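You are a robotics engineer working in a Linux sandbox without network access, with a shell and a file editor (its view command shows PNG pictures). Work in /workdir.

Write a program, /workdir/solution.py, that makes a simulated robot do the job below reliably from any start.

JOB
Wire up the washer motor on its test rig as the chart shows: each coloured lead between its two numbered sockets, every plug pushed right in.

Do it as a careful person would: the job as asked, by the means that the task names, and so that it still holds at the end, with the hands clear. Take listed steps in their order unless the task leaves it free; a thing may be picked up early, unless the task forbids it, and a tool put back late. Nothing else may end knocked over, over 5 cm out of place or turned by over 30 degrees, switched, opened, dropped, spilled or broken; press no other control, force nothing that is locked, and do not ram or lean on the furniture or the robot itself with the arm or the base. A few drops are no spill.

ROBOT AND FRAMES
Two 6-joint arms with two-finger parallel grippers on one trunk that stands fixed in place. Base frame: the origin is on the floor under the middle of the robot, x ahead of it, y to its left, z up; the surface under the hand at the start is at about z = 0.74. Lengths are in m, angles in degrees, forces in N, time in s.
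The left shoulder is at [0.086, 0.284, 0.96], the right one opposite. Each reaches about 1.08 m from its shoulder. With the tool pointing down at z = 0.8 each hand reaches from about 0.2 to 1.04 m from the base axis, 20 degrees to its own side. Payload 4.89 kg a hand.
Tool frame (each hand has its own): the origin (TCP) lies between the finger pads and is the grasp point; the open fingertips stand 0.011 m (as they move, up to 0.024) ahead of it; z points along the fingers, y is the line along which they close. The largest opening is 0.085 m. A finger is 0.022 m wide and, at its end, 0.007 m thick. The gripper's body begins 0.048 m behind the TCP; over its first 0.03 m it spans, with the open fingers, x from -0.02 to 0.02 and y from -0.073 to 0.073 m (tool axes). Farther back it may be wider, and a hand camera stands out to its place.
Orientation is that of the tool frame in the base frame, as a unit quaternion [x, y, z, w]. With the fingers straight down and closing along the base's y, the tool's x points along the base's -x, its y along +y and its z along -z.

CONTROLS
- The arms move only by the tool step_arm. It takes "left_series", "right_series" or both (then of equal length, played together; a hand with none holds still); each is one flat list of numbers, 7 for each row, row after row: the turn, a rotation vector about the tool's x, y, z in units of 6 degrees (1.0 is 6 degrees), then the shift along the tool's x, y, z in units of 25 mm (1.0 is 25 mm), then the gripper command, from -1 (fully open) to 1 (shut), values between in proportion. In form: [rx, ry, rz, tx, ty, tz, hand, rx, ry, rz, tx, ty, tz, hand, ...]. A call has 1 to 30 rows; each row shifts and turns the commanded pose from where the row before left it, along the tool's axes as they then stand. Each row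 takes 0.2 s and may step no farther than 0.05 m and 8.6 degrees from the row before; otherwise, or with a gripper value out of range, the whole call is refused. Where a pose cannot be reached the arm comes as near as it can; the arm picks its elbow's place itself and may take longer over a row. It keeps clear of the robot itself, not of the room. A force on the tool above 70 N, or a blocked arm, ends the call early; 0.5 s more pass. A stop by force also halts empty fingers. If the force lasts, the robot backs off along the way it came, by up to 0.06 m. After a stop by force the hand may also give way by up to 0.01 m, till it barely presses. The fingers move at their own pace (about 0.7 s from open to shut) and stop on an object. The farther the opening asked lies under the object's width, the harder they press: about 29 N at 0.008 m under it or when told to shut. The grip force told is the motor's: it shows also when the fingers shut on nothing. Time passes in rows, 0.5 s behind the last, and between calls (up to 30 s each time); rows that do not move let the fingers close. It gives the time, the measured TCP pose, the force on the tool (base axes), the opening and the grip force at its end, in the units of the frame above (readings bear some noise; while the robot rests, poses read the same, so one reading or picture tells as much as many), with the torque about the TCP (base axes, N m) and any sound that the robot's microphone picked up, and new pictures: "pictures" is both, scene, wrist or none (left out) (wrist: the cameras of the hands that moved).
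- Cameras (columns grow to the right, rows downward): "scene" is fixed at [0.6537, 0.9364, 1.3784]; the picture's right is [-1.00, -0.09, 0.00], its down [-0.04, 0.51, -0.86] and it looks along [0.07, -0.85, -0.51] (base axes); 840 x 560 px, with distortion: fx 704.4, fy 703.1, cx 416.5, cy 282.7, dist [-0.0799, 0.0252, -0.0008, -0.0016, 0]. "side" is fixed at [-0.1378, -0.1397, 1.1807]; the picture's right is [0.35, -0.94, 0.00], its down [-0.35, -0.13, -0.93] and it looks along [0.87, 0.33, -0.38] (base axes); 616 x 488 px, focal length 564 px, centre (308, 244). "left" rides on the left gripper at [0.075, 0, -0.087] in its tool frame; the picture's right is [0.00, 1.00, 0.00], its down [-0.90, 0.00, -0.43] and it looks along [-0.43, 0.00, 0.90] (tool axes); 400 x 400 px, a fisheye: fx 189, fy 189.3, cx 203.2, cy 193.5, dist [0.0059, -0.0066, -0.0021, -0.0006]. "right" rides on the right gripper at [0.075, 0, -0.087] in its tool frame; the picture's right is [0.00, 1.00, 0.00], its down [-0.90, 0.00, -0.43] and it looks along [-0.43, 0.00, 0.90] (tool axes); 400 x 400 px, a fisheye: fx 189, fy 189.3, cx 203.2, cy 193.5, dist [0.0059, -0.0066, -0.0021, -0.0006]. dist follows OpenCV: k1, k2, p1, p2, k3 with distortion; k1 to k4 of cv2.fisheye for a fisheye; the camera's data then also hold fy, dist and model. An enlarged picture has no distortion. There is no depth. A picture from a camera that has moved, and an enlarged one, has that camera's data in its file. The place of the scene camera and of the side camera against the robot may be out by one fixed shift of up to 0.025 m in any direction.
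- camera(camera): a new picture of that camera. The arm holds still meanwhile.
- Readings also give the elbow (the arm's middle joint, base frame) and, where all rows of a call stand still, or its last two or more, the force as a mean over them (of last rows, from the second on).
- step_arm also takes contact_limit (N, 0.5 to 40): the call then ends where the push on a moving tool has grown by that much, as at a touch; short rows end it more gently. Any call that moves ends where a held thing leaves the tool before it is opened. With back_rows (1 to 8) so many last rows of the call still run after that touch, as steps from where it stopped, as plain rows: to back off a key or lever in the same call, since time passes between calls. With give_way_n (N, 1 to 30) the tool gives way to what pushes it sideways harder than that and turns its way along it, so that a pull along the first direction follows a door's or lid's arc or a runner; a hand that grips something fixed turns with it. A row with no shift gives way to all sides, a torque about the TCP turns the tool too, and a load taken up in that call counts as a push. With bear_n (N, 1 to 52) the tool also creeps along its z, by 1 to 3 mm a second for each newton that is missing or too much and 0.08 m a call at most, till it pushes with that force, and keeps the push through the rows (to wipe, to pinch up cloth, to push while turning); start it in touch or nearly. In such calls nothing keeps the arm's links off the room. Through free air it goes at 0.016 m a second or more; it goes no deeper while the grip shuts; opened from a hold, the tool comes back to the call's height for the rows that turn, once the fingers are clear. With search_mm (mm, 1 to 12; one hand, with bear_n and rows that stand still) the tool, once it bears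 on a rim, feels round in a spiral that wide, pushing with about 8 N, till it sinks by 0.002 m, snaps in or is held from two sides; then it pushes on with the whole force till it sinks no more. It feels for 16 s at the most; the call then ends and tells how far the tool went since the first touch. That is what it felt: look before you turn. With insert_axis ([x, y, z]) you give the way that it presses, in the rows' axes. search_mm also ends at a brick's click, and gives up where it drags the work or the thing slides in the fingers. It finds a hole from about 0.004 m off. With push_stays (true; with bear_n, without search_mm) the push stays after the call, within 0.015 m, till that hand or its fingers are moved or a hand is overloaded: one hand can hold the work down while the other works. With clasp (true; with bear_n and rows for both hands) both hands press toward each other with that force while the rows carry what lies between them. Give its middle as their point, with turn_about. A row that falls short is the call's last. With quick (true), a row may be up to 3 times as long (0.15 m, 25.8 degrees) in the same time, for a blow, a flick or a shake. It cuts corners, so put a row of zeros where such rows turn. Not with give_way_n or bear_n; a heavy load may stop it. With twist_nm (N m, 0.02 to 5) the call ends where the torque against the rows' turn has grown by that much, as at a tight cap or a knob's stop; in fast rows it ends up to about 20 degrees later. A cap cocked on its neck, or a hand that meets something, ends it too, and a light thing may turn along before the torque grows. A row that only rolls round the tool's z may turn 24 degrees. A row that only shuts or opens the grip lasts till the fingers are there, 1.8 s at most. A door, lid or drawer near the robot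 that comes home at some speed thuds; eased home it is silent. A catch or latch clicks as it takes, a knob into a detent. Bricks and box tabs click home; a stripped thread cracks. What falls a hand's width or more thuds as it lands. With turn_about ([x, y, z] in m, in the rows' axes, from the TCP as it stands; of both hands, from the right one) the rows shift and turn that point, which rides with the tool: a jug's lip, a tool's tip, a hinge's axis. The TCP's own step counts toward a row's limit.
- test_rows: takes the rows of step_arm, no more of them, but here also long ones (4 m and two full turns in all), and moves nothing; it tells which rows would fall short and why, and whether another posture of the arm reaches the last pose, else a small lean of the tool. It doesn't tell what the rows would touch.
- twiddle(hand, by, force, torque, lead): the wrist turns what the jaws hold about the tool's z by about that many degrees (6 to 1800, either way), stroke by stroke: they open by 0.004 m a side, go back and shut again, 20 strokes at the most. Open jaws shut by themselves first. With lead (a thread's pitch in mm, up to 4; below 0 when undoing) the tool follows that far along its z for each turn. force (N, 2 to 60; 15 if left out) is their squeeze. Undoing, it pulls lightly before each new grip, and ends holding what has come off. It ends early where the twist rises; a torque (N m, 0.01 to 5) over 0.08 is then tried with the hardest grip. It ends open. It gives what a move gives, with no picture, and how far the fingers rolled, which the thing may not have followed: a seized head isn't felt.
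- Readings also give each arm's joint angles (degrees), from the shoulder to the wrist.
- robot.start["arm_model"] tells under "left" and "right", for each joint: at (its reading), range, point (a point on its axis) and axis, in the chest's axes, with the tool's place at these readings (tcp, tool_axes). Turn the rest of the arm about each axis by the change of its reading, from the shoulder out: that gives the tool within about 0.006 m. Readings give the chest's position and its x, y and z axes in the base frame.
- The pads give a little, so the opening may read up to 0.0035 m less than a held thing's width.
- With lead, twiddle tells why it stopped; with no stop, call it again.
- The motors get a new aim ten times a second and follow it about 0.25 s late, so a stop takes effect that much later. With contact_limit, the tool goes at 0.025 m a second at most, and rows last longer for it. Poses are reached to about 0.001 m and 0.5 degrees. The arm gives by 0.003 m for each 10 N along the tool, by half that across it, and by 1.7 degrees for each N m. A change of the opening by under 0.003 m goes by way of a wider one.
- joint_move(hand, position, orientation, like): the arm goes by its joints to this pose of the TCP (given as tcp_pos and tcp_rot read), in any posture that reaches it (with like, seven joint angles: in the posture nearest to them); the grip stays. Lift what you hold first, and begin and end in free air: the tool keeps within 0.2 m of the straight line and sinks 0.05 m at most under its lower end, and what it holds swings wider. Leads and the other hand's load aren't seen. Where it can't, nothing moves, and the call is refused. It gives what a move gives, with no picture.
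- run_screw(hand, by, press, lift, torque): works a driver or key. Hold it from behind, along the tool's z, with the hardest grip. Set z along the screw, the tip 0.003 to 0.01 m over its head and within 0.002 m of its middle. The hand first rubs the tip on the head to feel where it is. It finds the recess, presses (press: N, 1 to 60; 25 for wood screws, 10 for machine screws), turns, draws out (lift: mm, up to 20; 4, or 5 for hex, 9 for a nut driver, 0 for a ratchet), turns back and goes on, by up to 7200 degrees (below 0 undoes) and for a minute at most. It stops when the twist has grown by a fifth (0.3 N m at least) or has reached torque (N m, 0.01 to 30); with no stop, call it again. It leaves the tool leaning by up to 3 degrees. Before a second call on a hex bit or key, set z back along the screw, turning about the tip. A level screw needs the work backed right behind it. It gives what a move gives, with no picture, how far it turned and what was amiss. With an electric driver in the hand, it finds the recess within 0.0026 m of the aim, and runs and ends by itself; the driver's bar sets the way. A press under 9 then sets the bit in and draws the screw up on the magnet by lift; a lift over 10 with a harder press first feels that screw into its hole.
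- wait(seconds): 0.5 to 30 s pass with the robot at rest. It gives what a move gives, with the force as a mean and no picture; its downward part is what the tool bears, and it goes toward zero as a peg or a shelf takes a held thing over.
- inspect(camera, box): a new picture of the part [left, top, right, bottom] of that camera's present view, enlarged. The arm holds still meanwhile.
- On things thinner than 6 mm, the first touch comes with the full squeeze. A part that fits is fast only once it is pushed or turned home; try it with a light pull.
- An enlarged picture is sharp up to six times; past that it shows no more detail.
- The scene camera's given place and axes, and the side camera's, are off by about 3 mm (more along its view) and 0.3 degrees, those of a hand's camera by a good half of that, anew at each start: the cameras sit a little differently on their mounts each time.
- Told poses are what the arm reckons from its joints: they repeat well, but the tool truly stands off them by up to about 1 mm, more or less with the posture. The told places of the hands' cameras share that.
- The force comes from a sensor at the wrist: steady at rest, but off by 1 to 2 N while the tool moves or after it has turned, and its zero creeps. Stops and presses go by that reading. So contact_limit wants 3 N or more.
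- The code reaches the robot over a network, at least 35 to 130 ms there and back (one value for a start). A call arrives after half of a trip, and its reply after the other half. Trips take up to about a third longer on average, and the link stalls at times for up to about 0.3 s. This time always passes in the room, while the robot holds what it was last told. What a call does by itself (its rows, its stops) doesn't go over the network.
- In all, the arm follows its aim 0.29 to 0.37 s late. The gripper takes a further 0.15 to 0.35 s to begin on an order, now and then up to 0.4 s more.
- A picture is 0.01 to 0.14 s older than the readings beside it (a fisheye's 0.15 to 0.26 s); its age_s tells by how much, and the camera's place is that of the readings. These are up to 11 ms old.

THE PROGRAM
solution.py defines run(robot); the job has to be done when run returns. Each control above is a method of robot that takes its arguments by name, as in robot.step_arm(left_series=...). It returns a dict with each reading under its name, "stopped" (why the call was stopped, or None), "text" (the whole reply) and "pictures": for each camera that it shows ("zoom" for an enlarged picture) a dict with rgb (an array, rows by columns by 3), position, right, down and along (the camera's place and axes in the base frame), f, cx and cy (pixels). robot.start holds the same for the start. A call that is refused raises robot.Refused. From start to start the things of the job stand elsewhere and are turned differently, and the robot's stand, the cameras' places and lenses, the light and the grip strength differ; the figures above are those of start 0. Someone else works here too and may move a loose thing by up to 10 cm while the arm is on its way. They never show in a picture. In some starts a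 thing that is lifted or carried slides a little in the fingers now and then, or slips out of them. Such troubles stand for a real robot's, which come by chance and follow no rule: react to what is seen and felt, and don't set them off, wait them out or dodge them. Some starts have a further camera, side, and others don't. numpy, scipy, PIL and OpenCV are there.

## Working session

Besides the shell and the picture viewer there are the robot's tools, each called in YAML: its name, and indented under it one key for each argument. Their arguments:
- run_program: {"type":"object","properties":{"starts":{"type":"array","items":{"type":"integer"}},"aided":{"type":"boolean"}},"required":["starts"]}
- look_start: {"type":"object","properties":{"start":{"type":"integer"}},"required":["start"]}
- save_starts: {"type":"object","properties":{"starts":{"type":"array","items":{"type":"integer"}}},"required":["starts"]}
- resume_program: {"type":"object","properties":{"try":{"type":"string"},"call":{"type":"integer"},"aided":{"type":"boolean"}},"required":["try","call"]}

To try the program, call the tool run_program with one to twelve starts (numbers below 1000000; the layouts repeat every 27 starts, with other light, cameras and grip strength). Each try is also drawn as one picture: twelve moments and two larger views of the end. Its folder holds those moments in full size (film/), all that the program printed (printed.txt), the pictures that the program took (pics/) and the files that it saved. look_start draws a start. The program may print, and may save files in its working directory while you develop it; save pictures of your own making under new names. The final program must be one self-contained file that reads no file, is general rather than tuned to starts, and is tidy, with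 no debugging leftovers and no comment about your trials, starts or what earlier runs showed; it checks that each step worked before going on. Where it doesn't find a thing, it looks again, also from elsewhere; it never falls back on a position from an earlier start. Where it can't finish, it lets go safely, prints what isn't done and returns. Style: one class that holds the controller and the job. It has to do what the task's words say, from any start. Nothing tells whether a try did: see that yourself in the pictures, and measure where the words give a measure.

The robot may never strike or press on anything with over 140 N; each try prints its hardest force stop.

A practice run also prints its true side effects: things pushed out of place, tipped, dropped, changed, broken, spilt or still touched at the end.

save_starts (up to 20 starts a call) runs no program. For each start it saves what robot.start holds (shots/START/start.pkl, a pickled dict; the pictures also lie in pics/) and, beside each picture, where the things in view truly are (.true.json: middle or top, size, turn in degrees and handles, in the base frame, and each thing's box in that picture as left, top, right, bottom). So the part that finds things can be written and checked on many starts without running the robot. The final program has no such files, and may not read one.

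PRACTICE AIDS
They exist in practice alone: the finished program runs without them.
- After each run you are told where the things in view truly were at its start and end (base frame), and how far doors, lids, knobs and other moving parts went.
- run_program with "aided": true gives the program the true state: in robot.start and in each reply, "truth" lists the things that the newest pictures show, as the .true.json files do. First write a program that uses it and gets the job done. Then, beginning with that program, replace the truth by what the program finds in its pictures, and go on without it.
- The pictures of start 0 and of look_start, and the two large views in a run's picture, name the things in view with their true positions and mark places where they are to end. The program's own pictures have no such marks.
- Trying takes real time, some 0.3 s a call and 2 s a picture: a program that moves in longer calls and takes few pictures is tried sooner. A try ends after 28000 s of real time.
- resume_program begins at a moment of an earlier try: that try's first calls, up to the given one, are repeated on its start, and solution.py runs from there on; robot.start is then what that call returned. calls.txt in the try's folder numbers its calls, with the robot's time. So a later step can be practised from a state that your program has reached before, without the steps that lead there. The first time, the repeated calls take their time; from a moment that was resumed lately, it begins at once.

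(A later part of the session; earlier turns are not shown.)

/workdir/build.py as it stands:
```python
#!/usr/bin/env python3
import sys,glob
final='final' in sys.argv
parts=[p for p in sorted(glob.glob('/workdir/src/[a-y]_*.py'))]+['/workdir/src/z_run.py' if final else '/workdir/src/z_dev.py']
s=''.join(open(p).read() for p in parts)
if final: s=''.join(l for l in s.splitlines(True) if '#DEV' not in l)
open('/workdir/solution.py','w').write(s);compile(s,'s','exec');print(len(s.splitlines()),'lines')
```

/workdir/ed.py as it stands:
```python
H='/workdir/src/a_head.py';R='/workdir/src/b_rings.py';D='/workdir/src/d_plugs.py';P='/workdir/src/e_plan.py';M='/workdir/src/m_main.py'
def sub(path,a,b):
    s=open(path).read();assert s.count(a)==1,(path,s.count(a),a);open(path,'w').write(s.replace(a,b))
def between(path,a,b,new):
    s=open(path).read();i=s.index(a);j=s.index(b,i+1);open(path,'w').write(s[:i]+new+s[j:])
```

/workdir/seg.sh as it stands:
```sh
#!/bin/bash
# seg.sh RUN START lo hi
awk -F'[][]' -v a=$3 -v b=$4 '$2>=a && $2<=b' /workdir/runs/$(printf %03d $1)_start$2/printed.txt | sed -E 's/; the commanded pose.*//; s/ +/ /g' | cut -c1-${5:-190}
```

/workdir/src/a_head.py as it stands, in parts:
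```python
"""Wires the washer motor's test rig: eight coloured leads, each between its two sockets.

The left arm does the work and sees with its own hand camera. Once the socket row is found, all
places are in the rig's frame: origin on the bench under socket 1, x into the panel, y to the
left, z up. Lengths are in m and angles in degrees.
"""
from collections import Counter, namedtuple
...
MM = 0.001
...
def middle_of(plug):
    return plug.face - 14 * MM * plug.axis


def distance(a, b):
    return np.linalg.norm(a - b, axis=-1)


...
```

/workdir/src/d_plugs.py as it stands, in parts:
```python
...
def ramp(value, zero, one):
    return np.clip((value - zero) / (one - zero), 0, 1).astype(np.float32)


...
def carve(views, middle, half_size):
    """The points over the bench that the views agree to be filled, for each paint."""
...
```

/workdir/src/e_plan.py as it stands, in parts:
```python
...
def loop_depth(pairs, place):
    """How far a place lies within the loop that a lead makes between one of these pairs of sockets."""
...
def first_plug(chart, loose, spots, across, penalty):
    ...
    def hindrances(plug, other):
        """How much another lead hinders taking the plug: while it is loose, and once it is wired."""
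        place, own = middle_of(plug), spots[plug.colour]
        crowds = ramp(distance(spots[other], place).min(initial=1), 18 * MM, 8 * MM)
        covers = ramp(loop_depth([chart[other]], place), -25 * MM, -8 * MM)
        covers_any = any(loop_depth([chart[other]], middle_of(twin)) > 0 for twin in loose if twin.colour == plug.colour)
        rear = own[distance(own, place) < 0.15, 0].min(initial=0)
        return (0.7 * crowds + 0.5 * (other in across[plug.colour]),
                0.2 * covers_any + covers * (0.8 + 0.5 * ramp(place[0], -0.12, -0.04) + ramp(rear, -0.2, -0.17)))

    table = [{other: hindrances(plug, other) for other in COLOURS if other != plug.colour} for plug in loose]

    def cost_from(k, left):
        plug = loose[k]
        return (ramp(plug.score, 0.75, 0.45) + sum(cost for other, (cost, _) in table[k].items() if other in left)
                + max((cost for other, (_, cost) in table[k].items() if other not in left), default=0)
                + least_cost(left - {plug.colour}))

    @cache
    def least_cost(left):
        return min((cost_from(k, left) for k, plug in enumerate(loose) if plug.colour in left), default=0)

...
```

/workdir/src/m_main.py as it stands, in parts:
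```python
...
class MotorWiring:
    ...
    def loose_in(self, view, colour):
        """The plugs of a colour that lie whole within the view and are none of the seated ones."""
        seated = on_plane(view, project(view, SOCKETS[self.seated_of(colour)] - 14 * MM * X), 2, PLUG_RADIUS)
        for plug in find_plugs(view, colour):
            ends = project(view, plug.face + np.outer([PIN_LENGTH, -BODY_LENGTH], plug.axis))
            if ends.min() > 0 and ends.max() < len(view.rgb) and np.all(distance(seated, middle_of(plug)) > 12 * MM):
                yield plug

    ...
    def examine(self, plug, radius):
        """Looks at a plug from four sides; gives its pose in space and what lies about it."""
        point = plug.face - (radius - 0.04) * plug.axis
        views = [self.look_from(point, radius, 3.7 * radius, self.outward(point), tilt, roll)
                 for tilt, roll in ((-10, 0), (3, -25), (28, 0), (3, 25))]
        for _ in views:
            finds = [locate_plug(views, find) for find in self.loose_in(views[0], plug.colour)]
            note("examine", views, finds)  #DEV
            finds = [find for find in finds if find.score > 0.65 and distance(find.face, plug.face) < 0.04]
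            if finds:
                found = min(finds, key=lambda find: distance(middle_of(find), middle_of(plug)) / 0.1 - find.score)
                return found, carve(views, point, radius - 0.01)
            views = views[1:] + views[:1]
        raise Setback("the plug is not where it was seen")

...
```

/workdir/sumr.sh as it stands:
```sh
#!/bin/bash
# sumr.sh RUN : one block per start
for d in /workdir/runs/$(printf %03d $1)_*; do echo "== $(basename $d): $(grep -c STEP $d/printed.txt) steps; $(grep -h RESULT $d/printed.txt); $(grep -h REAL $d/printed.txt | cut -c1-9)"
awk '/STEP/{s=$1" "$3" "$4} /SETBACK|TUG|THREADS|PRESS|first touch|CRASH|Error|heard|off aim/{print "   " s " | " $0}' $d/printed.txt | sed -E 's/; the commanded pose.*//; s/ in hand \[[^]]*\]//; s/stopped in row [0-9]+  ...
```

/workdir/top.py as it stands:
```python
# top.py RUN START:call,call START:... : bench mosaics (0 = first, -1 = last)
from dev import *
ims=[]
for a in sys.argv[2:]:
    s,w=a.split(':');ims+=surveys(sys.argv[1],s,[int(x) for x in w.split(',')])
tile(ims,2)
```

```bash
cd /workdir && python3 - <<'E'
from ed import *
sub(H,'''"""Wires the washer motor's test rig: eight coloured leads, each between its two sockets.

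The left arm does the work and sees with its own hand camera. Once the socket row is found, all
places are in the rig's frame: origin on the bench under socket 1, x into the panel, y to the
left, z up. Lengths are in m and angles in degrees.
"""''','''"""Wires the washer motor's test rig: each coloured lead between the two sockets that the chart shows.

The left arm does the work and sees with its own hand camera. It finds the sockets, reads the
chart, plugs in one lead after the other and at the end looks whether every plug is right in.

Once the socket row is found, all places are in the rig's frame: origin on the bench under
socket 1, x into the panel, y to the left, z up. Sockets are counted from 0. Lengths are in m
and angles in degrees.
"""''')
sub(P,'''        covers_any = any(loop_depth([chart[other]], middle_of(twin)) > 0 for twin in loose if twin.colour == plug.colour)
        rear = own[distance(own, place) < 0.15, 0].min(initial=0)
        return (0.7 * crowds + 0.5 * (other in across[plug.colour]),
                0.2 * covers_any + covers * (0.8 + 0.5 * ramp(place[0], -0.12, -0.04) + ramp(rear, -0.2, -0.17)))
''','''        covers_any = any(loop_depth([chart[other]], middle_of(twin)) > 0
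                         for twin in loose if twin.colour == plug.colour)
        rear = own[distance(own, place) < 0.15, 0].min(initial=0)
        buried = 0.8 + 0.5 * ramp(place[0], -0.12, -0.04) + ramp(rear, -0.2, -0.17)
        return 0.7 * crowds + 0.5 * (other in across[plug.colour]), 0.2 * covers_any + covers * buried
''')
sub(P,'''        plug = loose[k]
        return (ramp(plug.score, 0.75, 0.45) + sum(cost for other, (cost, _) in table[k].items() if other in left)
                + max((cost for other, (_, cost) in table[k].items() if other not in left), default=0)
                + least_cost(left - {plug.colour}))
''','''        return (ramp(loose[k].score, 0.75, 0.45)
                + sum(cost for other, (cost, _) in table[k].items() if other in left)
                + max((cost for other, (_, cost) in table[k].items() if other not in left), default=0)
                + least_cost(left - {loose[k].colour}))
''')
sub(M,'''            if ends.min() > 0 and ends.max() < len(view.rgb) and np.all(distance(seated, middle_of(plug)) > 12 * MM):
''','''            whole = ends.min() > 0 and ends.max() < len(view.rgb)
            if whole and np.all(distance(seated, middle_of(plug)) > 12 * MM):
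''')
sub(M,'''                found = min(finds, key=lambda find: distance(middle_of(find), middle_of(plug)) / 0.1 - find.score)
                return found, carve(views, point, radius - 0.01)
''','''                doubts = [distance(middle_of(find), middle_of(plug)) / 0.1 - find.score for find in finds]
                return finds[np.argmin(doubts)], carve(views, point, radius - 0.01)
''')
E
./build.py
```

```text
1256 lines
```

run_program:
  starts: [100,101,102,103,104,105,106,107,108,109,110,111]

```text
start 100: the program ran to its end; ended at 1150 s after 558 calls; force stops 0; side effects: none; picture: runs/018_start100/film.png
truly, at the start (base frame, m): green lead middle [0.739, 0.184, 0.743]; green plug middle [0.828, 0.169, 0.746], turned -113.0 degrees; green plug middle [0.811, 0.13, 0.746], turned -113.0 degrees; black lead middle [0.812, 0.447, 0.743]; black plug middle [0.899, 0.422, 0.746], turned -120.0 degrees; black plug middle [0.878, 0.385, 0.746], turned -120.0 degrees; white lead middle [0.663, 0.21, 0.743]; white plug middle [0.75, 0.187, 0.746], turned -117.0 degrees; white plug middle [0.731, 0.149, 0.746], turned -117.0 degrees; red lead middle [0.779, 0.402, 0.743]; red plug middle [0.856, 0.357, 0.746], turned -134.0 degrees; red plug middle [0.827, 0.326, 0.746], turned -134.0 degrees; blue lead middle [0.576, 0.033, 0.743]; blue plug middle [0.646, -0.024, 0.746], turned -143.0 degrees; blue plug middle [0.612, -0.05, 0.746], turned -142.0 degrees; orange lead middle [0.605, 0.047, 0.744]
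truly, at the end (base frame, m): green lead middle [0.901, 0.284, 0.761]; green plug middle [0.976, 0.24, 0.78], turned -135.0 degrees; green plug middle [0.944, 0.208, 0.78], turned -135.0 degrees; black lead middle [0.834, 0.217, 0.763]; black plug middle [0.921, 0.185, 0.78], turned -135.0 degrees; black plug middle [0.866, 0.13, 0.78], turned -135.0 degrees; white lead middle [0.812, 0.195, 0.765]; white plug middle [0.898, 0.162, 0.78], turned -135.0 degrees; white plug middle [0.843, 0.107, 0.78], turned -135.0 degrees; red lead middle [0.733, 0.116, 0.764]; red plug middle [0.821, 0.085, 0.78], turned -135.0 degrees; red plug middle [0.765, 0.029, 0.78], turned -135.0 degrees; blue lead middle [0.697, 0.054, 0.776]; blue plug middle [0.798, 0.062, 0.78], turned 46.0 degrees; blue plug middle [0.688, -0.048, 0.78], turned 45.0 degrees; orange lead middle [0.667, 0.049, 0.761]

start 101: the program ran to its end; ended at 1293 s after 640 calls; force stops 0; side effects: none; picture: runs/018_start101/film.png
truly, at the start (base frame, m): green lead middle [0.683, 0.245, 0.743]; green plug middle [0.767, 0.214, 0.746], turned -124.0 degrees; green plug middle [0.744, 0.179, 0.746], turned -124.0 degrees; black lead middle [0.812, 0.288, 0.743]; black plug middle [0.868, 0.229, 0.746], turned -135.0 degrees; black plug middle [0.838, 0.199, 0.746], turned -135.0 degrees; white lead middle [0.604, 0.256, 0.743]; white plug middle [0.668, 0.192, 0.746], turned -144.0 degrees; white plug middle [0.633, 0.171, 0.746], turned -149.0 degrees; red lead middle [0.745, 0.391, 0.743]; red plug middle [0.78, 0.308, 0.746], turned -171.0 degrees; red plug middle [0.739, 0.301, 0.746], turned -171.0 degrees; blue lead middle [0.463, -0.002, 0.743]; blue plug middle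 [0.519, -0.072, 0.746], turned -155.0 degrees; blue plug middle [0.481, -0.09, 0.746], turned -155.0 degrees; orange lead middle [0.563, 0.13, 0.743]
truly, at the end (base frame, m): green lead middle [0.864, 0.248, 0.763]; green plug middle [0.941, 0.205, 0.78], turned -135.0 degrees; green plug middle [0.908, 0.172, 0.78], turned -135.0 degrees; black lead middle [0.806, 0.165, 0.775]; black plug middle [0.886, 0.15, 0.78], turned 45.0 degrees; black plug middle [0.83, 0.094, 0.78], turned -135.0 degrees; white lead middle [0.776, 0.159, 0.764]; white plug middle [0.863, 0.127, 0.78], turned -135.0 degrees; white plug middle [0.808, 0.072, 0.78], turned -135.0 degrees; red lead middle [0.697, 0.08, 0.764]; red plug middle [0.785, 0.049, 0.78], turned -135.0 degrees; red plug middle [0.73, -0.006, 0.78], turned -135.0 degrees; blue lead middle [0.653, 0.026, 0.768]; blue plug middle [0.763, 0.027, 0.78], turned -135.0 degrees; blue plug middle [0.652, -0.084, 0.78], turned -135.0 degrees; orange lead middle [0.631, 0.015, 0.763]

start 102: the program ran to its end; ended at 1041 s after 538 calls; force stops 0; side effects: none; picture: runs/018_start102/film.png
truly, at the start (base frame, m): green lead middle [0.753, 0.322, 0.743]; green plug middle [0.819, 0.267, 0.746], turned -144.0 degrees; green plug middle [0.79, 0.237, 0.746], turned -148.0 degrees; black lead middle [0.729, 0.497, 0.743]; black plug middle [0.792, 0.432, 0.746], turned -149.0 degrees; black plug middle [0.756, 0.411, 0.746], turned -149.0 degrees; white lead middle [0.632, 0.312, 0.743]; white plug middle [0.706, 0.261, 0.746], turned -137.0 degrees; white plug middle [0.679, 0.236, 0.746], turned -136.0 degrees; red lead middle [0.801, 0.366, 0.743]; red plug middle [0.89, 0.341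, 0.746], turned -118.0 degrees; red plug middle [0.865, 0.307, 0.746], turned -120.0 degrees; blue lead middle [0.392, 0.099, 0.743]; blue plug middle [0.466, 0.047, 0.746], turned -139.0 degrees; blue plug middle [0.434, 0.019, 0.746], turned -139.0 degrees; orange lead middle [0.646, 0.209, 0.743]
truly, at the end (base frame, m): green lead middle [0.865, 0.319, 0.761]; green plug middle [0.941, 0.276, 0.78], turned -135.0 degrees; green plug middle [0.908, 0.243, 0.78], turned -135.0 degrees; black lead middle [0.798, 0.253, 0.766]; black plug middle [0.886, 0.22, 0.78], turned -135.0 degrees; black plug middle [0.831, 0.165, 0.78], turned -135.0 degrees; white lead middle [0.777, 0.23, 0.762]; white plug middle [0.863, 0.198, 0.78], turned -135.0 degrees; white plug middle [0.808, 0.143, 0.78], turned -135.0 degrees; red lead middle [0.698, 0.152, 0.763]; red plug middle [0.785, 0.12, 0.78], turned -135.0 degrees; red plug middle [0.73, 0.065, 0.78], turned -135.0 degrees; blue lead middle [0.653, 0.097, 0.768]; blue plug middle [0.763, 0.097, 0.78], turned -135.0 degrees; blue plug middle [0.652, -0.013, 0.78], turned -135.0 degrees; orange lead middle [0.632, 0.086, 0.762]

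start 103: the program ran to its end; ended at 1091 s after 556 calls; force stops 0; side effects: none; picture: runs/018_start103/film.png
truly, at the start (base frame, m): green lead middle [0.687, 0.202, 0.743]; green plug middle [0.759, 0.151, 0.746], turned -136.0 degrees; green plug middle [0.729, 0.121, 0.746], turned -136.0 degrees; black lead middle [0.834, 0.368, 0.743]; black plug middle [0.918, 0.335, 0.746], turned -125.0 degrees; black plug middle [0.894, 0.301, 0.746], turned -125.0 degrees; white lead middle [0.583, 0.22, 0.743]; white plug middle [0.665, 0.183, 0.746], turned -128.0 degrees; white plug middle [0.639, 0.15, 0.746], turned -128.0 degrees; red lead middle [0.757, 0.321, 0.743]; red plug middle [0.795, 0.24, 0.746], turned -168.0 degrees; red plug middle [0.754, 0.231, 0.746], turned -168.0 degrees; blue lead middle [0.344, 0.064, 0.743]; blue plug middle [0.42, 0.015, 0.746], turned -136.0 degrees; blue plug middle [0.389, -0.014, 0.746], turned -136.0 degrees; orange lead middle [0.504, 0.176, 0.743]
truly, at the end (base frame, m): green lead middle [0.833, 0.287, 0.763]; green plug middle [0.905, 0.24, 0.78], turned -135.0 degrees; green plug middle [0.873, 0.208, 0.78], turned -135.0 degrees; black lead middle [0.763, 0.216, 0.763]; black plug middle [0.85, 0.185, 0.78], turned -135.0 degrees; black plug middle [0.795, 0.13, 0.78], turned -135.0 degrees; white lead middle [0.741, 0.194, 0.762]; white plug middle [0.828, 0.162, 0.78], turned -135.0 degrees; white plug middle [0.772, 0.107, 0.78], turned -135.0 degrees; red lead middle [0.663, 0.116, 0.763]; red plug middle [0.75, 0.085, 0.78], turned -135.0 degrees; red plug middle [0.695, 0.029, 0.78], turned -135.0 degrees; blue lead middle [0.617, 0.061, 0.769]; blue plug middle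 [0.727, 0.062, 0.78], turned -135.0 degrees; blue plug middle [0.617, -0.048, 0.78], turned -135.0 degrees; orange lead middle [0.597, 0.051, 0.763]

start 104: the program ran to its end; ended at 1224 s after 599 calls; force stops 0; side effects: none; picture: runs/018_start104/film.png
truly, at the start (base frame, m): green lead middle [0.816, 0.225, 0.743]; green plug middle [0.889, 0.173, 0.746], turned -139.0 degrees; green plug middle [0.858, 0.145, 0.746], turned -139.0 degrees; black lead middle [0.767, 0.387, 0.743]; black plug middle [0.831, 0.323, 0.746], turned -149.0 degrees; black plug middle [0.795, 0.301, 0.746], turned -149.0 degrees; white lead middle [0.735, 0.12, 0.743]; white plug middle [0.821, 0.093, 0.746], turned -121.0 degrees; white plug middle [0.8, 0.057, 0.746], turned -121.0 degrees; red lead middle [0.862, 0.273, 0.743]; red plug middle [0.952, 0.265, 0.746], turned -109.0 degrees; red plug middle [0.938, 0.225, 0.746], turned -109.0 degrees; blue lead middle [0.484, -0.035, 0.743]; blue plug middle [0.568, -0.06, 0.746], turned -114.0 degrees; blue plug middle [0.551, -0.098, 0.746], turned -114.0 degrees; orange lead middle [0.645, 0.118, 0.743]
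truly, at the end (base frame, m): green lead middle [0.936, 0.249, 0.763]; green plug middle [1.011, 0.205, 0.78], turned -135.0 degrees; green plug middle [0.979, 0.172, 0.78], turned -135.0 degrees; black lead middle [0.869, 0.182, 0.765]; black plug middle [0.956, 0.15, 0.78], turned -135.0 degrees; black plug middle [0.901, 0.095, 0.78], turned -135.0 degrees; white lead middle [0.847, 0.157, 0.761]; white plug middle [0.934, 0.127, 0.78], turned -135.0 degrees; white plug middle [0.878, 0.072, 0.78], turned -135.0 degrees; red lead middle [0.768, 0.081, 0.765]; red plug middle [0.856, 0.049, 0.78], turned -135.0 degrees; red plug middle [0.801, -0.006, 0.78], turned -135.0 degrees; blue lead middle [0.726, 0.027, 0.764]; blue plug middle [0.833, 0.026, 0.78], turned -135.0 degrees; blue plug middle [0.723, -0.084, 0.78], turned -135.0 degrees; orange lead middle [0.702, 0.015, 0.764]

start 105: the program ran to its end; ended at 1086 s after 562 calls; force stops 0; side effects: none; picture: runs/018_start105/film.png
truly, at the start (base frame, m): green lead middle [0.703, 0.28, 0.743]; green plug middle [0.773, 0.223, 0.746], turned -141.0 degrees; green plug middle [0.74, 0.198, 0.746], turned -142.0 degrees; black lead middle [0.831, 0.335, 0.743]; black plug middle [0.866, 0.252, 0.746], turned -171.0 degrees; black plug middle [0.824, 0.245, 0.746], turned -171.0 degrees; white lead middle [0.567, 0.087, 0.743]; white plug middle [0.657, 0.082, 0.746], turned -107.0 degrees; white plug middle [0.645, 0.042, 0.746], turned -107.0 degrees; red lead middle [0.697, 0.342, 0.744]; red plug middle [0.787, 0.335, 0.746], turned -105.0 degrees; red plug middle [0.774, 0.296, 0.746], turned -109.0 degrees; blue lead middle [0.434, -0.006, 0.743]; blue plug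 middle [0.513, -0.049, 0.746], turned -132.0 degrees; blue plug middle [0.485, -0.08, 0.746], turned -132.0 degrees; orange lead middle [0.642, 0.232, 0.743]
truly, at the end (base frame, m): green lead middle [0.832, 0.285, 0.762]; green plug middle [0.905, 0.24, 0.78], turned -135.0 degrees; green plug middle [0.873, 0.208, 0.78], turned -135.0 degrees; black lead middle [0.763, 0.217, 0.763]; black plug middle [0.85, 0.185, 0.78], turned -135.0 degrees; black plug middle [0.795, 0.13, 0.78], turned -135.0 degrees; white lead middle [0.741, 0.194, 0.762]; white plug middle [0.828, 0.162, 0.78], turned -135.0 degrees; white plug middle [0.772, 0.107, 0.78], turned -135.0 degrees; red lead middle [0.663, 0.116, 0.763]; red plug middle [0.75, 0.085, 0.78], turned -135.0 degrees; red plug middle [0.695, 0.029, 0.78], turned -135.0 degrees; blue lead middle [0.619, 0.061, 0.763]; blue plug middle [0.727, 0.062, 0.78], turned -135.0 degrees; blue plug middle [0.617, -0.048, 0.78], turned -136.0 degrees; orange lead middle [0.597, 0.052, 0.765]

start 106: the program ran to its end; ended at 1099 s after 535 calls; force stops 0; side effects: none; picture: runs/018_start106/film.png
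truly, at the start (base frame, m): green lead middle [0.716, 0.315, 0.743]; green plug middle [0.806, 0.304, 0.746], turned -111.0 degrees; green plug middle [0.791, 0.264, 0.746], turned -111.0 degrees; black lead middle [0.899, 0.477, 0.743]; black plug middle [0.966, 0.417, 0.746], turned -145.0 degrees; black plug middle [0.932, 0.393, 0.746], turned -145.0 degrees; white lead middle [0.661, 0.263, 0.743]; white plug middle [0.736, 0.212, 0.746], turned -138.0 degrees; white plug middle [0.705, 0.184, 0.746], turned -138.0 degrees; red lead middle [0.827, 0.524, 0.743]; red plug middle [0.894, 0.464, 0.746], turned -145.0 degrees; red plug middle [0.859, 0.439, 0.746], turned -146.0 degrees; blue lead middle [0.41, -0.029, 0.743]; blue plug middle [0.5, -0.036, 0.746], turned -108.0 degrees; blue plug middle [0.487, -0.076, 0.746], turned -108.0 degrees; orange lead middle [0.541, 0.29, 0.743]
truly, at the end (base frame, m): green lead middle [0.865, 0.389, 0.762]; green plug middle [0.941, 0.346, 0.78], turned -135.0 degrees; green plug middle [0.908, 0.314, 0.78], turned -135.0 degrees; black lead middle [0.8, 0.322, 0.761]; black plug middle [0.886, 0.291, 0.78], turned -135.0 degrees; black plug middle [0.83, 0.236, 0.78], turned -135.0 degrees; white lead middle [0.776, 0.3, 0.763]; white plug middle [0.863, 0.268, 0.78], turned -135.0 degrees; white plug middle [0.808, 0.213, 0.78], turned -135.0 degrees; red lead middle [0.699, 0.222, 0.761]; red plug middle [0.785, 0.191, 0.78], turned -135.0 degrees; red plug middle [0.73, 0.135, 0.78], turned -135.0 degrees; blue lead middle [0.654, 0.168, 0.765]; blue plug middle [0.763, 0.168, 0.78], turned -135.0 degrees; blue plug middle [0.652, 0.058, 0.78], turned -135.0 degrees; orange lead middle [0.631, 0.157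, 0.765]

start 107: the program ran to its end; ended at 1105 s after 563 calls; force stops 0; side effects: none; picture: runs/018_start107/film.png
truly, at the start (base frame, m): green lead middle [0.747, 0.296, 0.743]; green plug middle [0.822, 0.246, 0.746], turned -138.0 degrees; green plug middle [0.79, 0.218, 0.746], turned -138.0 degrees; black lead middle [0.836, 0.338, 0.743]; black plug middle [0.893, 0.278, 0.746], turned -136.0 degrees; black plug middle [0.862, 0.249, 0.746], turned -136.0 degrees; white lead middle [0.686, 0.222, 0.743]; white plug middle [0.764, 0.178, 0.746], turned -133.0 degrees; white plug middle [0.736, 0.147, 0.746], turned -133.0 degrees; red lead middle [0.719, 0.405, 0.743]; red plug middle [0.797, 0.361, 0.746], turned -133.0 degrees; red plug middle [0.769, 0.33, 0.746], turned -133.0 degrees; blue lead middle [0.414, 0.066, 0.743]; blue plug middle [0.462, -0.01, 0.746], turned -161.0 degrees; blue plug middle [0.422, -0.024, 0.746], turned -161.0 degrees; orange lead middle [0.57, 0.168, 0.743]
truly, at the end (base frame, m): green lead middle [0.829, 0.283, 0.762]; green plug middle [0.905, 0.24, 0.78], turned -135.0 degrees; green plug middle [0.873, 0.208, 0.78], turned -135.0 degrees; black lead middle [0.775, 0.225, 0.763]; black plug middle [0.85, 0.185, 0.78], turned -135.0 degrees; black plug middle [0.795, 0.13, 0.78], turned -135.0 degrees; white lead middle [0.741, 0.194, 0.762]; white plug middle [0.828, 0.162, 0.78], turned -135.0 degrees; white plug middle [0.772, 0.107, 0.78], turned -135.0 degrees; red lead middle [0.663, 0.116, 0.764]; red plug middle [0.75, 0.085, 0.78], turned -135.0 degrees; red plug middle [0.695, 0.029, 0.78], turned -135.0 degrees; blue lead middle [0.618, 0.06, 0.764]; blue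 plug middle [0.727, 0.062, 0.78], turned -135.0 degrees; blue plug middle [0.617, -0.048, 0.78], turned -135.0 degrees; orange lead middle [0.596, 0.05, 0.764]

start 108: the program ran to its end; ended at 1158 s after 582 calls; force stops 0; side effects: none; picture: runs/018_start108/film.png
truly, at the start (base frame, m): green lead middle [0.726, 0.241, 0.744]; green plug middle [0.817, 0.213, 0.746], turned -116.0 degrees; green plug middle [0.789, 0.185, 0.746], turned -114.0 degrees; black lead middle [0.929, 0.36, 0.743]; black plug middle [0.999, 0.329, 0.746], turned -106.0 degrees; black plug middle [0.987, 0.288, 0.746], turned -106.0 degrees; white lead middle [0.617, 0.06, 0.743]; white plug middle [0.706, 0.042, 0.746], turned -115.0 degrees; white plug middle [0.688, 0.004, 0.746], turned -115.0 degrees; red lead middle [0.82, 0.349, 0.743]; red plug middle [0.91, 0.351, 0.746], turned -103.0 degrees; red plug middle [0.901, 0.31, 0.746], turned -102.0 degrees; blue lead middle [0.495, -0.072, 0.743]; blue plug middle [0.574, -0.112, 0.746], turned -126.0 degrees; blue plug middle [0.549, -0.146, 0.746], turned -126.0 degrees; orange lead middle [0.735, 0.204, 0.745]
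truly, at the end (base frame, m): green lead middle [0.913, 0.226, 0.793]; green plug middle [0.976, 0.24, 0.78], turned -135.0 degrees; green plug middle [0.944, 0.208, 0.78], turned -135.0 degrees; black lead middle [0.853, 0.227, 0.762]; black plug middle [0.921, 0.185, 0.78], turned -135.0 degrees; black plug middle [0.866, 0.13, 0.78], turned -135.0 degrees; white lead middle [0.811, 0.194, 0.763]; white plug middle [0.898, 0.162, 0.78], turned -135.0 degrees; white plug middle [0.843, 0.107, 0.78], turned -135.0 degrees; red lead middle [0.735, 0.118, 0.763]; red plug middle [0.821, 0.085, 0.78], turned -135.0 degrees; red plug middle [0.765, 0.029, 0.78], turned -135.0 degrees; blue lead middle [0.69, 0.062, 0.764]; blue plug middle [0.798, 0.062, 0.78], turned -135.0 degrees; blue plug middle [0.688, -0.048, 0.78], turned -135.0 degrees; orange lead middle [0.667, 0.05, 0.767]

start 109: the program ran to its end; ended at 1133 s after 566 calls; force stops 0; side effects: none; picture: runs/018_start109/film.png
truly, at the start (base frame, m): green lead middle [0.717, 0.185, 0.744]; green plug middle [0.807, 0.178, 0.746], turned -108.0 degrees; green plug middle [0.794, 0.138, 0.746], turned -108.0 degrees; black lead middle [0.889, 0.332, 0.743]; black plug middle [0.971, 0.294, 0.746], turned -129.0 degrees; black plug middle [0.944, 0.261, 0.746], turned -129.0 degrees; white lead middle [0.713, 0.08, 0.744]; white plug middle [0.783, 0.027, 0.746], turned -136.0 degrees; white plug middle [0.753, -0.002, 0.746], turned -136.0 degrees; red lead middle [0.803, 0.225, 0.743]; red plug middle [0.893, 0.218, 0.746], turned -108.0 degrees; red plug middle [0.88, 0.178, 0.746], turned -108.0 degrees; blue lead middle [0.436, -0.058, 0.743]; blue plug middle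 [0.525, -0.076, 0.746], turned -115.0 degrees; blue plug middle [0.507, -0.114, 0.746], turned -115.0 degrees; orange lead middle [0.676, 0.146, 0.743]
truly, at the end (base frame, m): green lead middle [0.899, 0.212, 0.763]; green plug middle [0.976, 0.169, 0.78], turned -135.0 degrees; green plug middle [0.944, 0.137, 0.78], turned -135.0 degrees; black lead middle [0.834, 0.146, 0.763]; black plug middle [0.921, 0.114, 0.78], turned -135.0 degrees; black plug middle [0.866, 0.059, 0.78], turned -135.0 degrees; white lead middle [0.815, 0.126, 0.762]; white plug middle [0.898, 0.092, 0.78], turned -135.0 degrees; white plug middle [0.843, 0.036, 0.78], turned -135.0 degrees; red lead middle [0.734, 0.046, 0.764]; red plug middle [0.821, 0.014, 0.78], turned -135.0 degrees; red plug middle [0.765, -0.041, 0.78], turned -135.0 degrees; blue lead middle [0.689, -0.01, 0.764]; blue plug middle [0.798, -0.009, 0.78], turned -135.0 degrees; blue plug middle [0.688, -0.119, 0.78], turned -135.0 degrees; orange lead middle [0.666, -0.02, 0.766]

start 110: the program ran to its end; ended at 1051 s after 536 calls; force stops 0; side effects: none; picture: runs/018_start110/film.png
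truly, at the start (base frame, m): green lead middle [0.668, 0.281, 0.747]; green plug middle [0.756, 0.274, 0.746], turned -106.0 degrees; green plug middle [0.745, 0.233, 0.746], turned -106.0 degrees; black lead middle [0.816, 0.399, 0.742]; black plug middle [0.867, 0.342, 0.746], turned -131.0 degrees; black plug middle [0.839, 0.31, 0.746], turned -131.0 degrees; white lead middle [0.631, 0.388, 0.743]; white plug middle [0.699, 0.328, 0.746], turned -145.0 degrees; white plug middle [0.664, 0.304, 0.746], turned -145.0 degrees; red lead middle [0.753, 0.45, 0.743]; red plug middle [0.806, 0.378, 0.746], turned -157.0 degrees; red plug middle [0.768, 0.362, 0.746], turned -157.0 degrees; blue lead middle [0.4, 0.126, 0.743]; blue plug middle [0.471, 0.07, 0.746], turned -142.0 degrees; blue plug middle [0.438, 0.044, 0.746], turned -142.0 degrees; orange lead middle [0.572, 0.253, 0.743]
truly, at the end (base frame, m): green lead middle [0.831, 0.356, 0.766]; green plug middle [0.905, 0.311, 0.78], turned -135.0 degrees; green plug middle [0.873, 0.278, 0.78], turned -135.0 degrees; black lead middle [0.783, 0.297, 0.761]; black plug middle [0.85, 0.256, 0.78], turned -135.0 degrees; black plug middle [0.795, 0.201, 0.78], turned -135.0 degrees; white lead middle [0.74, 0.265, 0.764]; white plug middle [0.828, 0.233, 0.78], turned -135.0 degrees; white plug middle [0.772, 0.178, 0.78], turned -135.0 degrees; red lead middle [0.663, 0.186, 0.762]; red plug middle [0.75, 0.155, 0.78], turned -135.0 degrees; red plug middle [0.695, 0.1, 0.78], turned -135.0 degrees; blue lead middle [0.617, 0.132, 0.769]; blue plug middle [0.727, 0.133, 0.78], turned -135.0 degrees; blue plug middle [0.617, 0.022, 0.78], turned -135.0 degrees; orange lead middle [0.596, 0.121, 0.763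]

start 111: the program ran to its end; ended at 1109 s after 538 calls; force stops 0; side effects: none; picture: runs/018_start111/film.png
truly, at the start (base frame, m): green lead middle [0.746, 0.165, 0.743]; green plug middle [0.823, 0.118, 0.746], turned -135.0 degrees; green plug middle [0.793, 0.089, 0.746], turned -135.0 degrees; black lead middle [0.866, 0.235, 0.743]; black plug middle [0.956, 0.225, 0.746], turned -110.0 degrees; black plug middle [0.941, 0.185, 0.746], turned -110.0 degrees; white lead middle [0.704, 0.089, 0.743]; white plug middle [0.755, 0.038, 0.746], turned -123.0 degrees; white plug middle [0.732, 0.003, 0.746], turned -123.0 degrees; red lead middle [0.901, 0.389, 0.743]; red plug middle [0.943, 0.31, 0.746], turned -165.0 degrees; red plug middle [0.903, 0.299, 0.746], turned -165.0 degrees; blue lead middle [0.45, 0.01, 0.743]; blue plug middle [0.537, -0.015, 0.746], turned -120.0 degrees; blue plug middle [0.516, -0.051, 0.746], turned -119.0 degrees; orange lead middle [0.595, 0.178, 0.743]
truly, at the end (base frame, m): green lead middle [0.936, 0.249, 0.763]; green plug middle [1.011, 0.205, 0.78], turned -135.0 degrees; green plug middle [0.979, 0.172, 0.78], turned -135.0 degrees; black lead middle [0.87, 0.181, 0.761]; black plug middle [0.956, 0.15, 0.78], turned -135.0 degrees; black plug middle [0.901, 0.094, 0.78], turned -135.0 degrees; white lead middle [0.868, 0.171, 0.768]; white plug middle [0.934, 0.127, 0.78], turned -135.0 degrees; white plug middle [0.878, 0.072, 0.78], turned -135.0 degrees; red lead middle [0.769, 0.08, 0.762]; red plug middle [0.856, 0.049, 0.78], turned -135.0 degrees; red plug middle [0.801, -0.006, 0.78], turned -135.0 degrees; blue lead middle [0.724, 0.026, 0.767]; blue plug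 middle [0.833, 0.027, 0.78], turned -135.0 degrees; blue plug middle [0.723, -0.084, 0.78], turned -135.0 degrees; orange lead middle [0.701, 0.016, 0.767]
```

```bash
cd /workdir && ./sumr.sh 18 170
```

```text
== 018_start100: 17 steps; [558] RESULT 16 set() 1149.8; REAL 1213
 [337] blue 0 | [352] SETBACK the plug sits badly in the fingers
== 018_start101: 20 steps; [640] RESULT 16 set() 1292.6; REAL 1410
 [464] black 0 | [481] SETBACK the plug sits badly in the fingers
 [523] black 1 | [531] SETBACK the hand cannot get at the plug
 [539] black 1 | [547] SETBACK the hand cannot get at the plug
 [555] black 1 | [560] text: heard: pop
== 018_start102: 16 steps; [538] RESULT 16 set() 1041.2; REAL 1149
== 018_start103: 17 steps; [556] RESULT 16 set() 1090.5; REAL 1153
 [311] orange 1 | [324] text: heard: thud | the held thing left the tool
 [311] orange 1 | [324] SETBACK the fingers do not hold the plug by its barrel
== 018_start104: 19 steps; [599] RESULT 16 set() 1223.4; REAL 1287
 [68] green 1 | [81] SETBACK the fingers do not hold the plug by its barrel
 [362] blue 0 | [370] plug [-112.8 -537.7 5.9] head 20 pitch 0 score 0.82 cost 0.73 open 11 tilt 0 TUG [-36.8 -13. -0. ]
 [504] red 0 | [512] plug [-87. 3.5 5.9] head 26 pitch -1 score 0.85 cost 0.87 open 11 tilt 0 THREADS TUG [-85.2 -40.5 -0. ]
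== 018_start105: 17 steps; [562] RESULT 16 set() 1085.8; REAL 1183
 [342] green 0 | [350] plug [ -81.7 -106.5 5.4] head -6 pitch -1 score 0.89 cost 0.84 open 11 tilt 0 THREADS TUG [-80.4 10.1 -0. ]
== 018_start106: 16 steps; [535] RESULT 16 set() 1098.7; REAL 1163
== 018_start107: 17 steps; [563] RESULT 16 set() 1104.5; REAL 1175
 [406] green 0 | [414] plug [-63.3 -55.9 6.1] head -2 pitch -0 score 0.89 cost 0.79 open 11 tilt 0 TUG [-56.7 3.4 -0. ]
== 018_start108: 18 steps; [582] RESULT 16 set() 1157.9; REAL 1331
 [283] orange 0 | [291] SETBACK the plug lies too close to other leads
 [423] orange 0 | [438] SETBACK the plug sits badly in the fingers
== 018_start109: 17 steps; [566] RESULT 16 set() 1133.1; REAL 1272
 [254] orange 1 | [272] text: the left tool went since the first touch: [0.0046, -0.0042, 0.0004] | it sank and bears again, or is held from two sides
 [284] red 0 | [292] plug [-75. -58.2 5.8] head 26 pitch 1 score 0.96 cost 0.77 open 11 tilt 0 TUG [-40.1 -19.9 -0. ]
 [523] purple 1 | [541] text: the left tool went since the first touch: [0.0046, -0.0045, 0.0004] | it sank and bears again, or is held from two sides
== 018_start110: 16 steps; [536] RESULT 16 set() 1051.0; REAL 1141
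== 018_start111: 16 steps; [538] RESULT 16 set() 1108.9; REAL 1228
```

```bash
cd /workdir; ./seg.sh 18 109 254 280 170; ./seg.sh 18 109 523 545 170; grep enter runs/018_start109/printed.txt; ./seg.sh 18 104 68 110 170;  ./seg.sh 18 101 464 600 170; python3 top.py 18 108:-1 100:-1 101:-1
```

```text
[254] STEP orange 1 [-202.2 -267. 5.5] score 0.87 loose 9+7 t 515.4
[262] plug [-201.6 -267.2 5.3] head 100 pitch -0 score 0.93 cost 0.00 open 18 in hand [-14.5 0. 25.7] tilt 15 
[264] hover [0. 0. 0.2] 1.00
[265] down [-0.1 0.3 0.2] [ 5.2 -7.6 0.3]
[266] shut 0.0116 44.7 [ 5.2 -7.8 0.3]
[268] held [-0.1 0.9 0.6] [-0. 0.3 1.2] 0.93 w 0.0116
[270] enter 10 [-11.7 0.4 0.1] [-8.1 8.6 -0.8]
[272] text: the left tool went since the first touch: [0.0046, -0.0042, 0.0004] | stopped in row 3 (left hand): it sank and bears again, or is held from two sides
[273] push [0.1 0.4 0.3] [-20.5 6.9 1.8] True
[523] STEP purple 1 [-204. -438.9 5.5] score 0.86 loose 1+15 t 1058.1
[531] plug [-203.1 -438.7 5.4] head 102 pitch -1 score 0.96 cost 0.00 open 18 in hand [-14.5 0. 25.7] tilt 14 
[533] hover [0.3 0.1 0.1] 1.00
[534] down [-0.2 -0.4 0.3] [ 7.8 -7.6 0.5]
[535] shut 0.0112 44.5 [ 7.8 -7.8 0.1]
[537] held [ 0.7 0.9 -0.3] [-0.1 0.6 2.6] 0.92 w 0.0116
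[539] enter 14 [-11.7 0.3 -0.7] [-8.3 7.3 -1.5]
[541] text: the left tool went since the first touch: [0.0046, -0.0045, 0.0004] | stopped in row 3 (left hand): it sank and bears again, or is held from two sides
[542] push [ 1.1 0.2 -0.8] [-18. 7.8 1.8] True
[55]   enter 1 [-11.5   0.3  -0.2] [-2.6  2.8 -0.9]
[84]   enter 2 [-11.7   0.   -0.2] [ 3.4 -4.7  0.2]
[117]   enter 4 [-11.6   0.1   0.1] [ 1.5 -0.1 -0.4]
[147]   enter 6 [-11.6   0.   -0.4] [ 3.9 -3.8 -1.3]
[180]   enter 8 [-11.9  -0.   -0.4] [-2.3  2.3  0.9]
[209]   enter 12 [-12.    0.4  -0.4] [ 4.1 -4.7 -0.5]
[242]   enter 11 [-11.9   0.1   1. ] [-0.1 -4.3  2.4]
[270]   enter 10 [-11.7   0.4   0.1] [-8.1  8.6 -0.8]
[326]   enter 9 [-11.7   0.2   0.1] [-2.2  3.2 -0.7]
[354]   enter 7 [-11.4   0.4   0.1] [-7.8  7.  -0.8]
[385]   enter 3 [-12.    0.    0.1] [-1.3  1.6  0.5]
[414]   enter 5 [-11.2   0.   -0.2] [ 3.4 -6.9 -0.3]
[448]   enter 13 [-11.5   0.1  -1. ] [-1.1  0.7 -1. ]
[478]   enter 15 [-11.9   0.   -0.6] [ 4.3 -6.3  0.9]
[511]   enter 16 [-11.8   0.2  -0.2] [ 0.1 -0.6  0.5]
[539]   enter 14 [-11.7   0.3  -0.7] [-8.3  7.3 -1.5]
[68] STEP green 1 [-178.4 -151.4 5.5] score 0.94 loose 15+1 t 136.0
[76] plug [-178.1 -150.7 5.9] head -88 pitch -1 score 1.00 cost 0.00 open 18 in hand [-14.5 0. 25.7] tilt 14 
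[78] hover [-0.2 0.3 -0.1] 1.00
[79] down [ 0.3 0.1 -0.1] [-1.1 1.4 0.6]
[80] shut 0.0117 21.9 [-0.8 1.5 0.5]
[81] text: stopped in row 9 (left hand): the held thing left the tool
[81] SETBACK the fingers do not hold the plug by its barrel
[90] STEP green 1 [-155.4 -153.6 5.5] score 0.88 loose 15+1 t 176.1
[98] plug [-155.7 -152.8 6.2] head -84 pitch -2 score 1.00 cost 0.00 open 18 in hand [-14.5 0. 25.7] tilt 13 
[100] hover [-0.3 0.4 -0.3] 1.00
[101] down [-0.2 -0.3 -0.3] [-0.4 0.4 -0.9]
[102] shut 0.0117 21.7 [-0.1 0.1 -0.5]
[104] held [ 0.3 -0.2 0.3] [-0. 0. 1.] 0.96 w 0.0117
[106] enter 2 [-11.8 0. 0.2] [-1.8 0.1 2.5]
[107] push [0.2 0.1 0.3] [-14.2 -2.2 4.1] True
[464] order 0.20
[464] STEP black 0 [-68.2 -76.4 5.5] score 1.00 loose 2+14 t 947.9
[472] plug [-68.3 -76.5 5.5] head 0 pitch -2 score 0.97 cost 0.67 open 18 in hand [-14.8 0. 23.5] tilt 8 
[474] hover [0.1 0.3 0.1] 1.01
[475] down [ 0.4 0.2 -0.2] [-0.8 -0.5 0.2]
[476] shut 0.0117 32.7 [-0.6 -0.4 0.3]
[476] hoist [-195. -56. 5.5] 5 50
[481] held [0.4 0.2 0.4] [-0.1 -0.3 2.5] 0.99 w 0.0117
[481] SETBACK the plug sits badly in the fingers
[481] set down [-190. -156.5 5.5]
[492] order 0.00
[492] STEP black 0 [-173.8 -156.2 5.5] score 0.89 loose 2+14 t 1020.4
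[500] plug [-174.8 -156.5 5.2] head -1 pitch -17 score 0.93 cost 0.00 open 18 in hand [-14.5 0. 25.7] tilt 2 
[502] hover [-0.1 0.5 -0.4] 0.92
[503] down [ 0.2 0.8 -0.3] [-1. -0.1 0.6]
[504] shut 0.0117 33.1 [-0.9 -0.2 0.7]
[504] hoist [-195. -178. 5.5] 3 50
[509] held [ 0.4 0.2 -0.2] [-0. 0.1 2.3] 0.99 w 0.0117
[511] enter 3 [-11.9 0.1 -0.4] [-1.8 2.4 -3.4]
[512] push [ 0.8 0.1 -0.2] [-14.2 -1.2 0.1] True
[523] STEP black 1 [-178.9 -166.8 5.5] score 0.76 loose 1+15 t 1088.3
[531] SETBACK the hand cannot get at the plug
[539] STEP black 1 [-178.8 -167.7 5.5] score 0.75 loose 1+15 t 1113.2
[547] SETBACK the hand cannot get at the plug
[555] STEP black 1 [-177.9 -167.9 5.5] score 0.86 loose 1+15 t 1138.0
[557] hover [2.3 0.1 0.5] 0.95
[558] down [ 0.5 -0.4 -0.1] [ 0. 0.1 -0.1]
[559] shut 0.0117 32.7 [-0.2 0.5 -0.1]
[560] text: heard: pop
[561] held [ 1. 0.3 -0.5] [-0. 0.2 1.6] 0.99 w 0.0117
[561] hoist [-195. -56. 5.5] 5 50
[566] held [ 0.6 -0. -0.6] [-0. -0.3 0.1] 0.98 w 0.0117
[568] enter 5 [-11.7 -0.2 -0.4] [ 0.6 -0.8 -0.5]
[569] push [ 1.2 0. -1. ] [-9.3 -0.6 0.5] True
[570] push [ 1.3 0.1 -0.9] [-11.8 -1.3 -0.2] True
[571] push [ 1.3 -0. -0.9] [-17.1 0. 0.4] True
[576] gap 1 -0.4 0.96
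[576] gap 2 -0.6 0.99
[576] gap 3 -1.0 0.25
[578] gap 4 0.2 0.95
[578] gap 6 0.2 1.07
[580] gap 7 -0.8 0.97
[580] gap 8 -0.8 0.98
[580] gap 9 -0.8 0.97
[582] gap 10 -0.6 0.94
[582] gap 11 -0.6 0.95
[582] gap 12 -0.4 0.98
[584] gap 13 -0.4 0.79
[584] gap 14 0.0 0.88
[584] gap 15 -0.8 0.85
[586] gap 16 -0.4 0.98
[588] gap 3 -1.4 0.28
[590] gap 3 -1.2 0.26
[598] STEP black 1 [-173. -30.6 5.5] score 0.86 loose 1+15 t 1222.3
```

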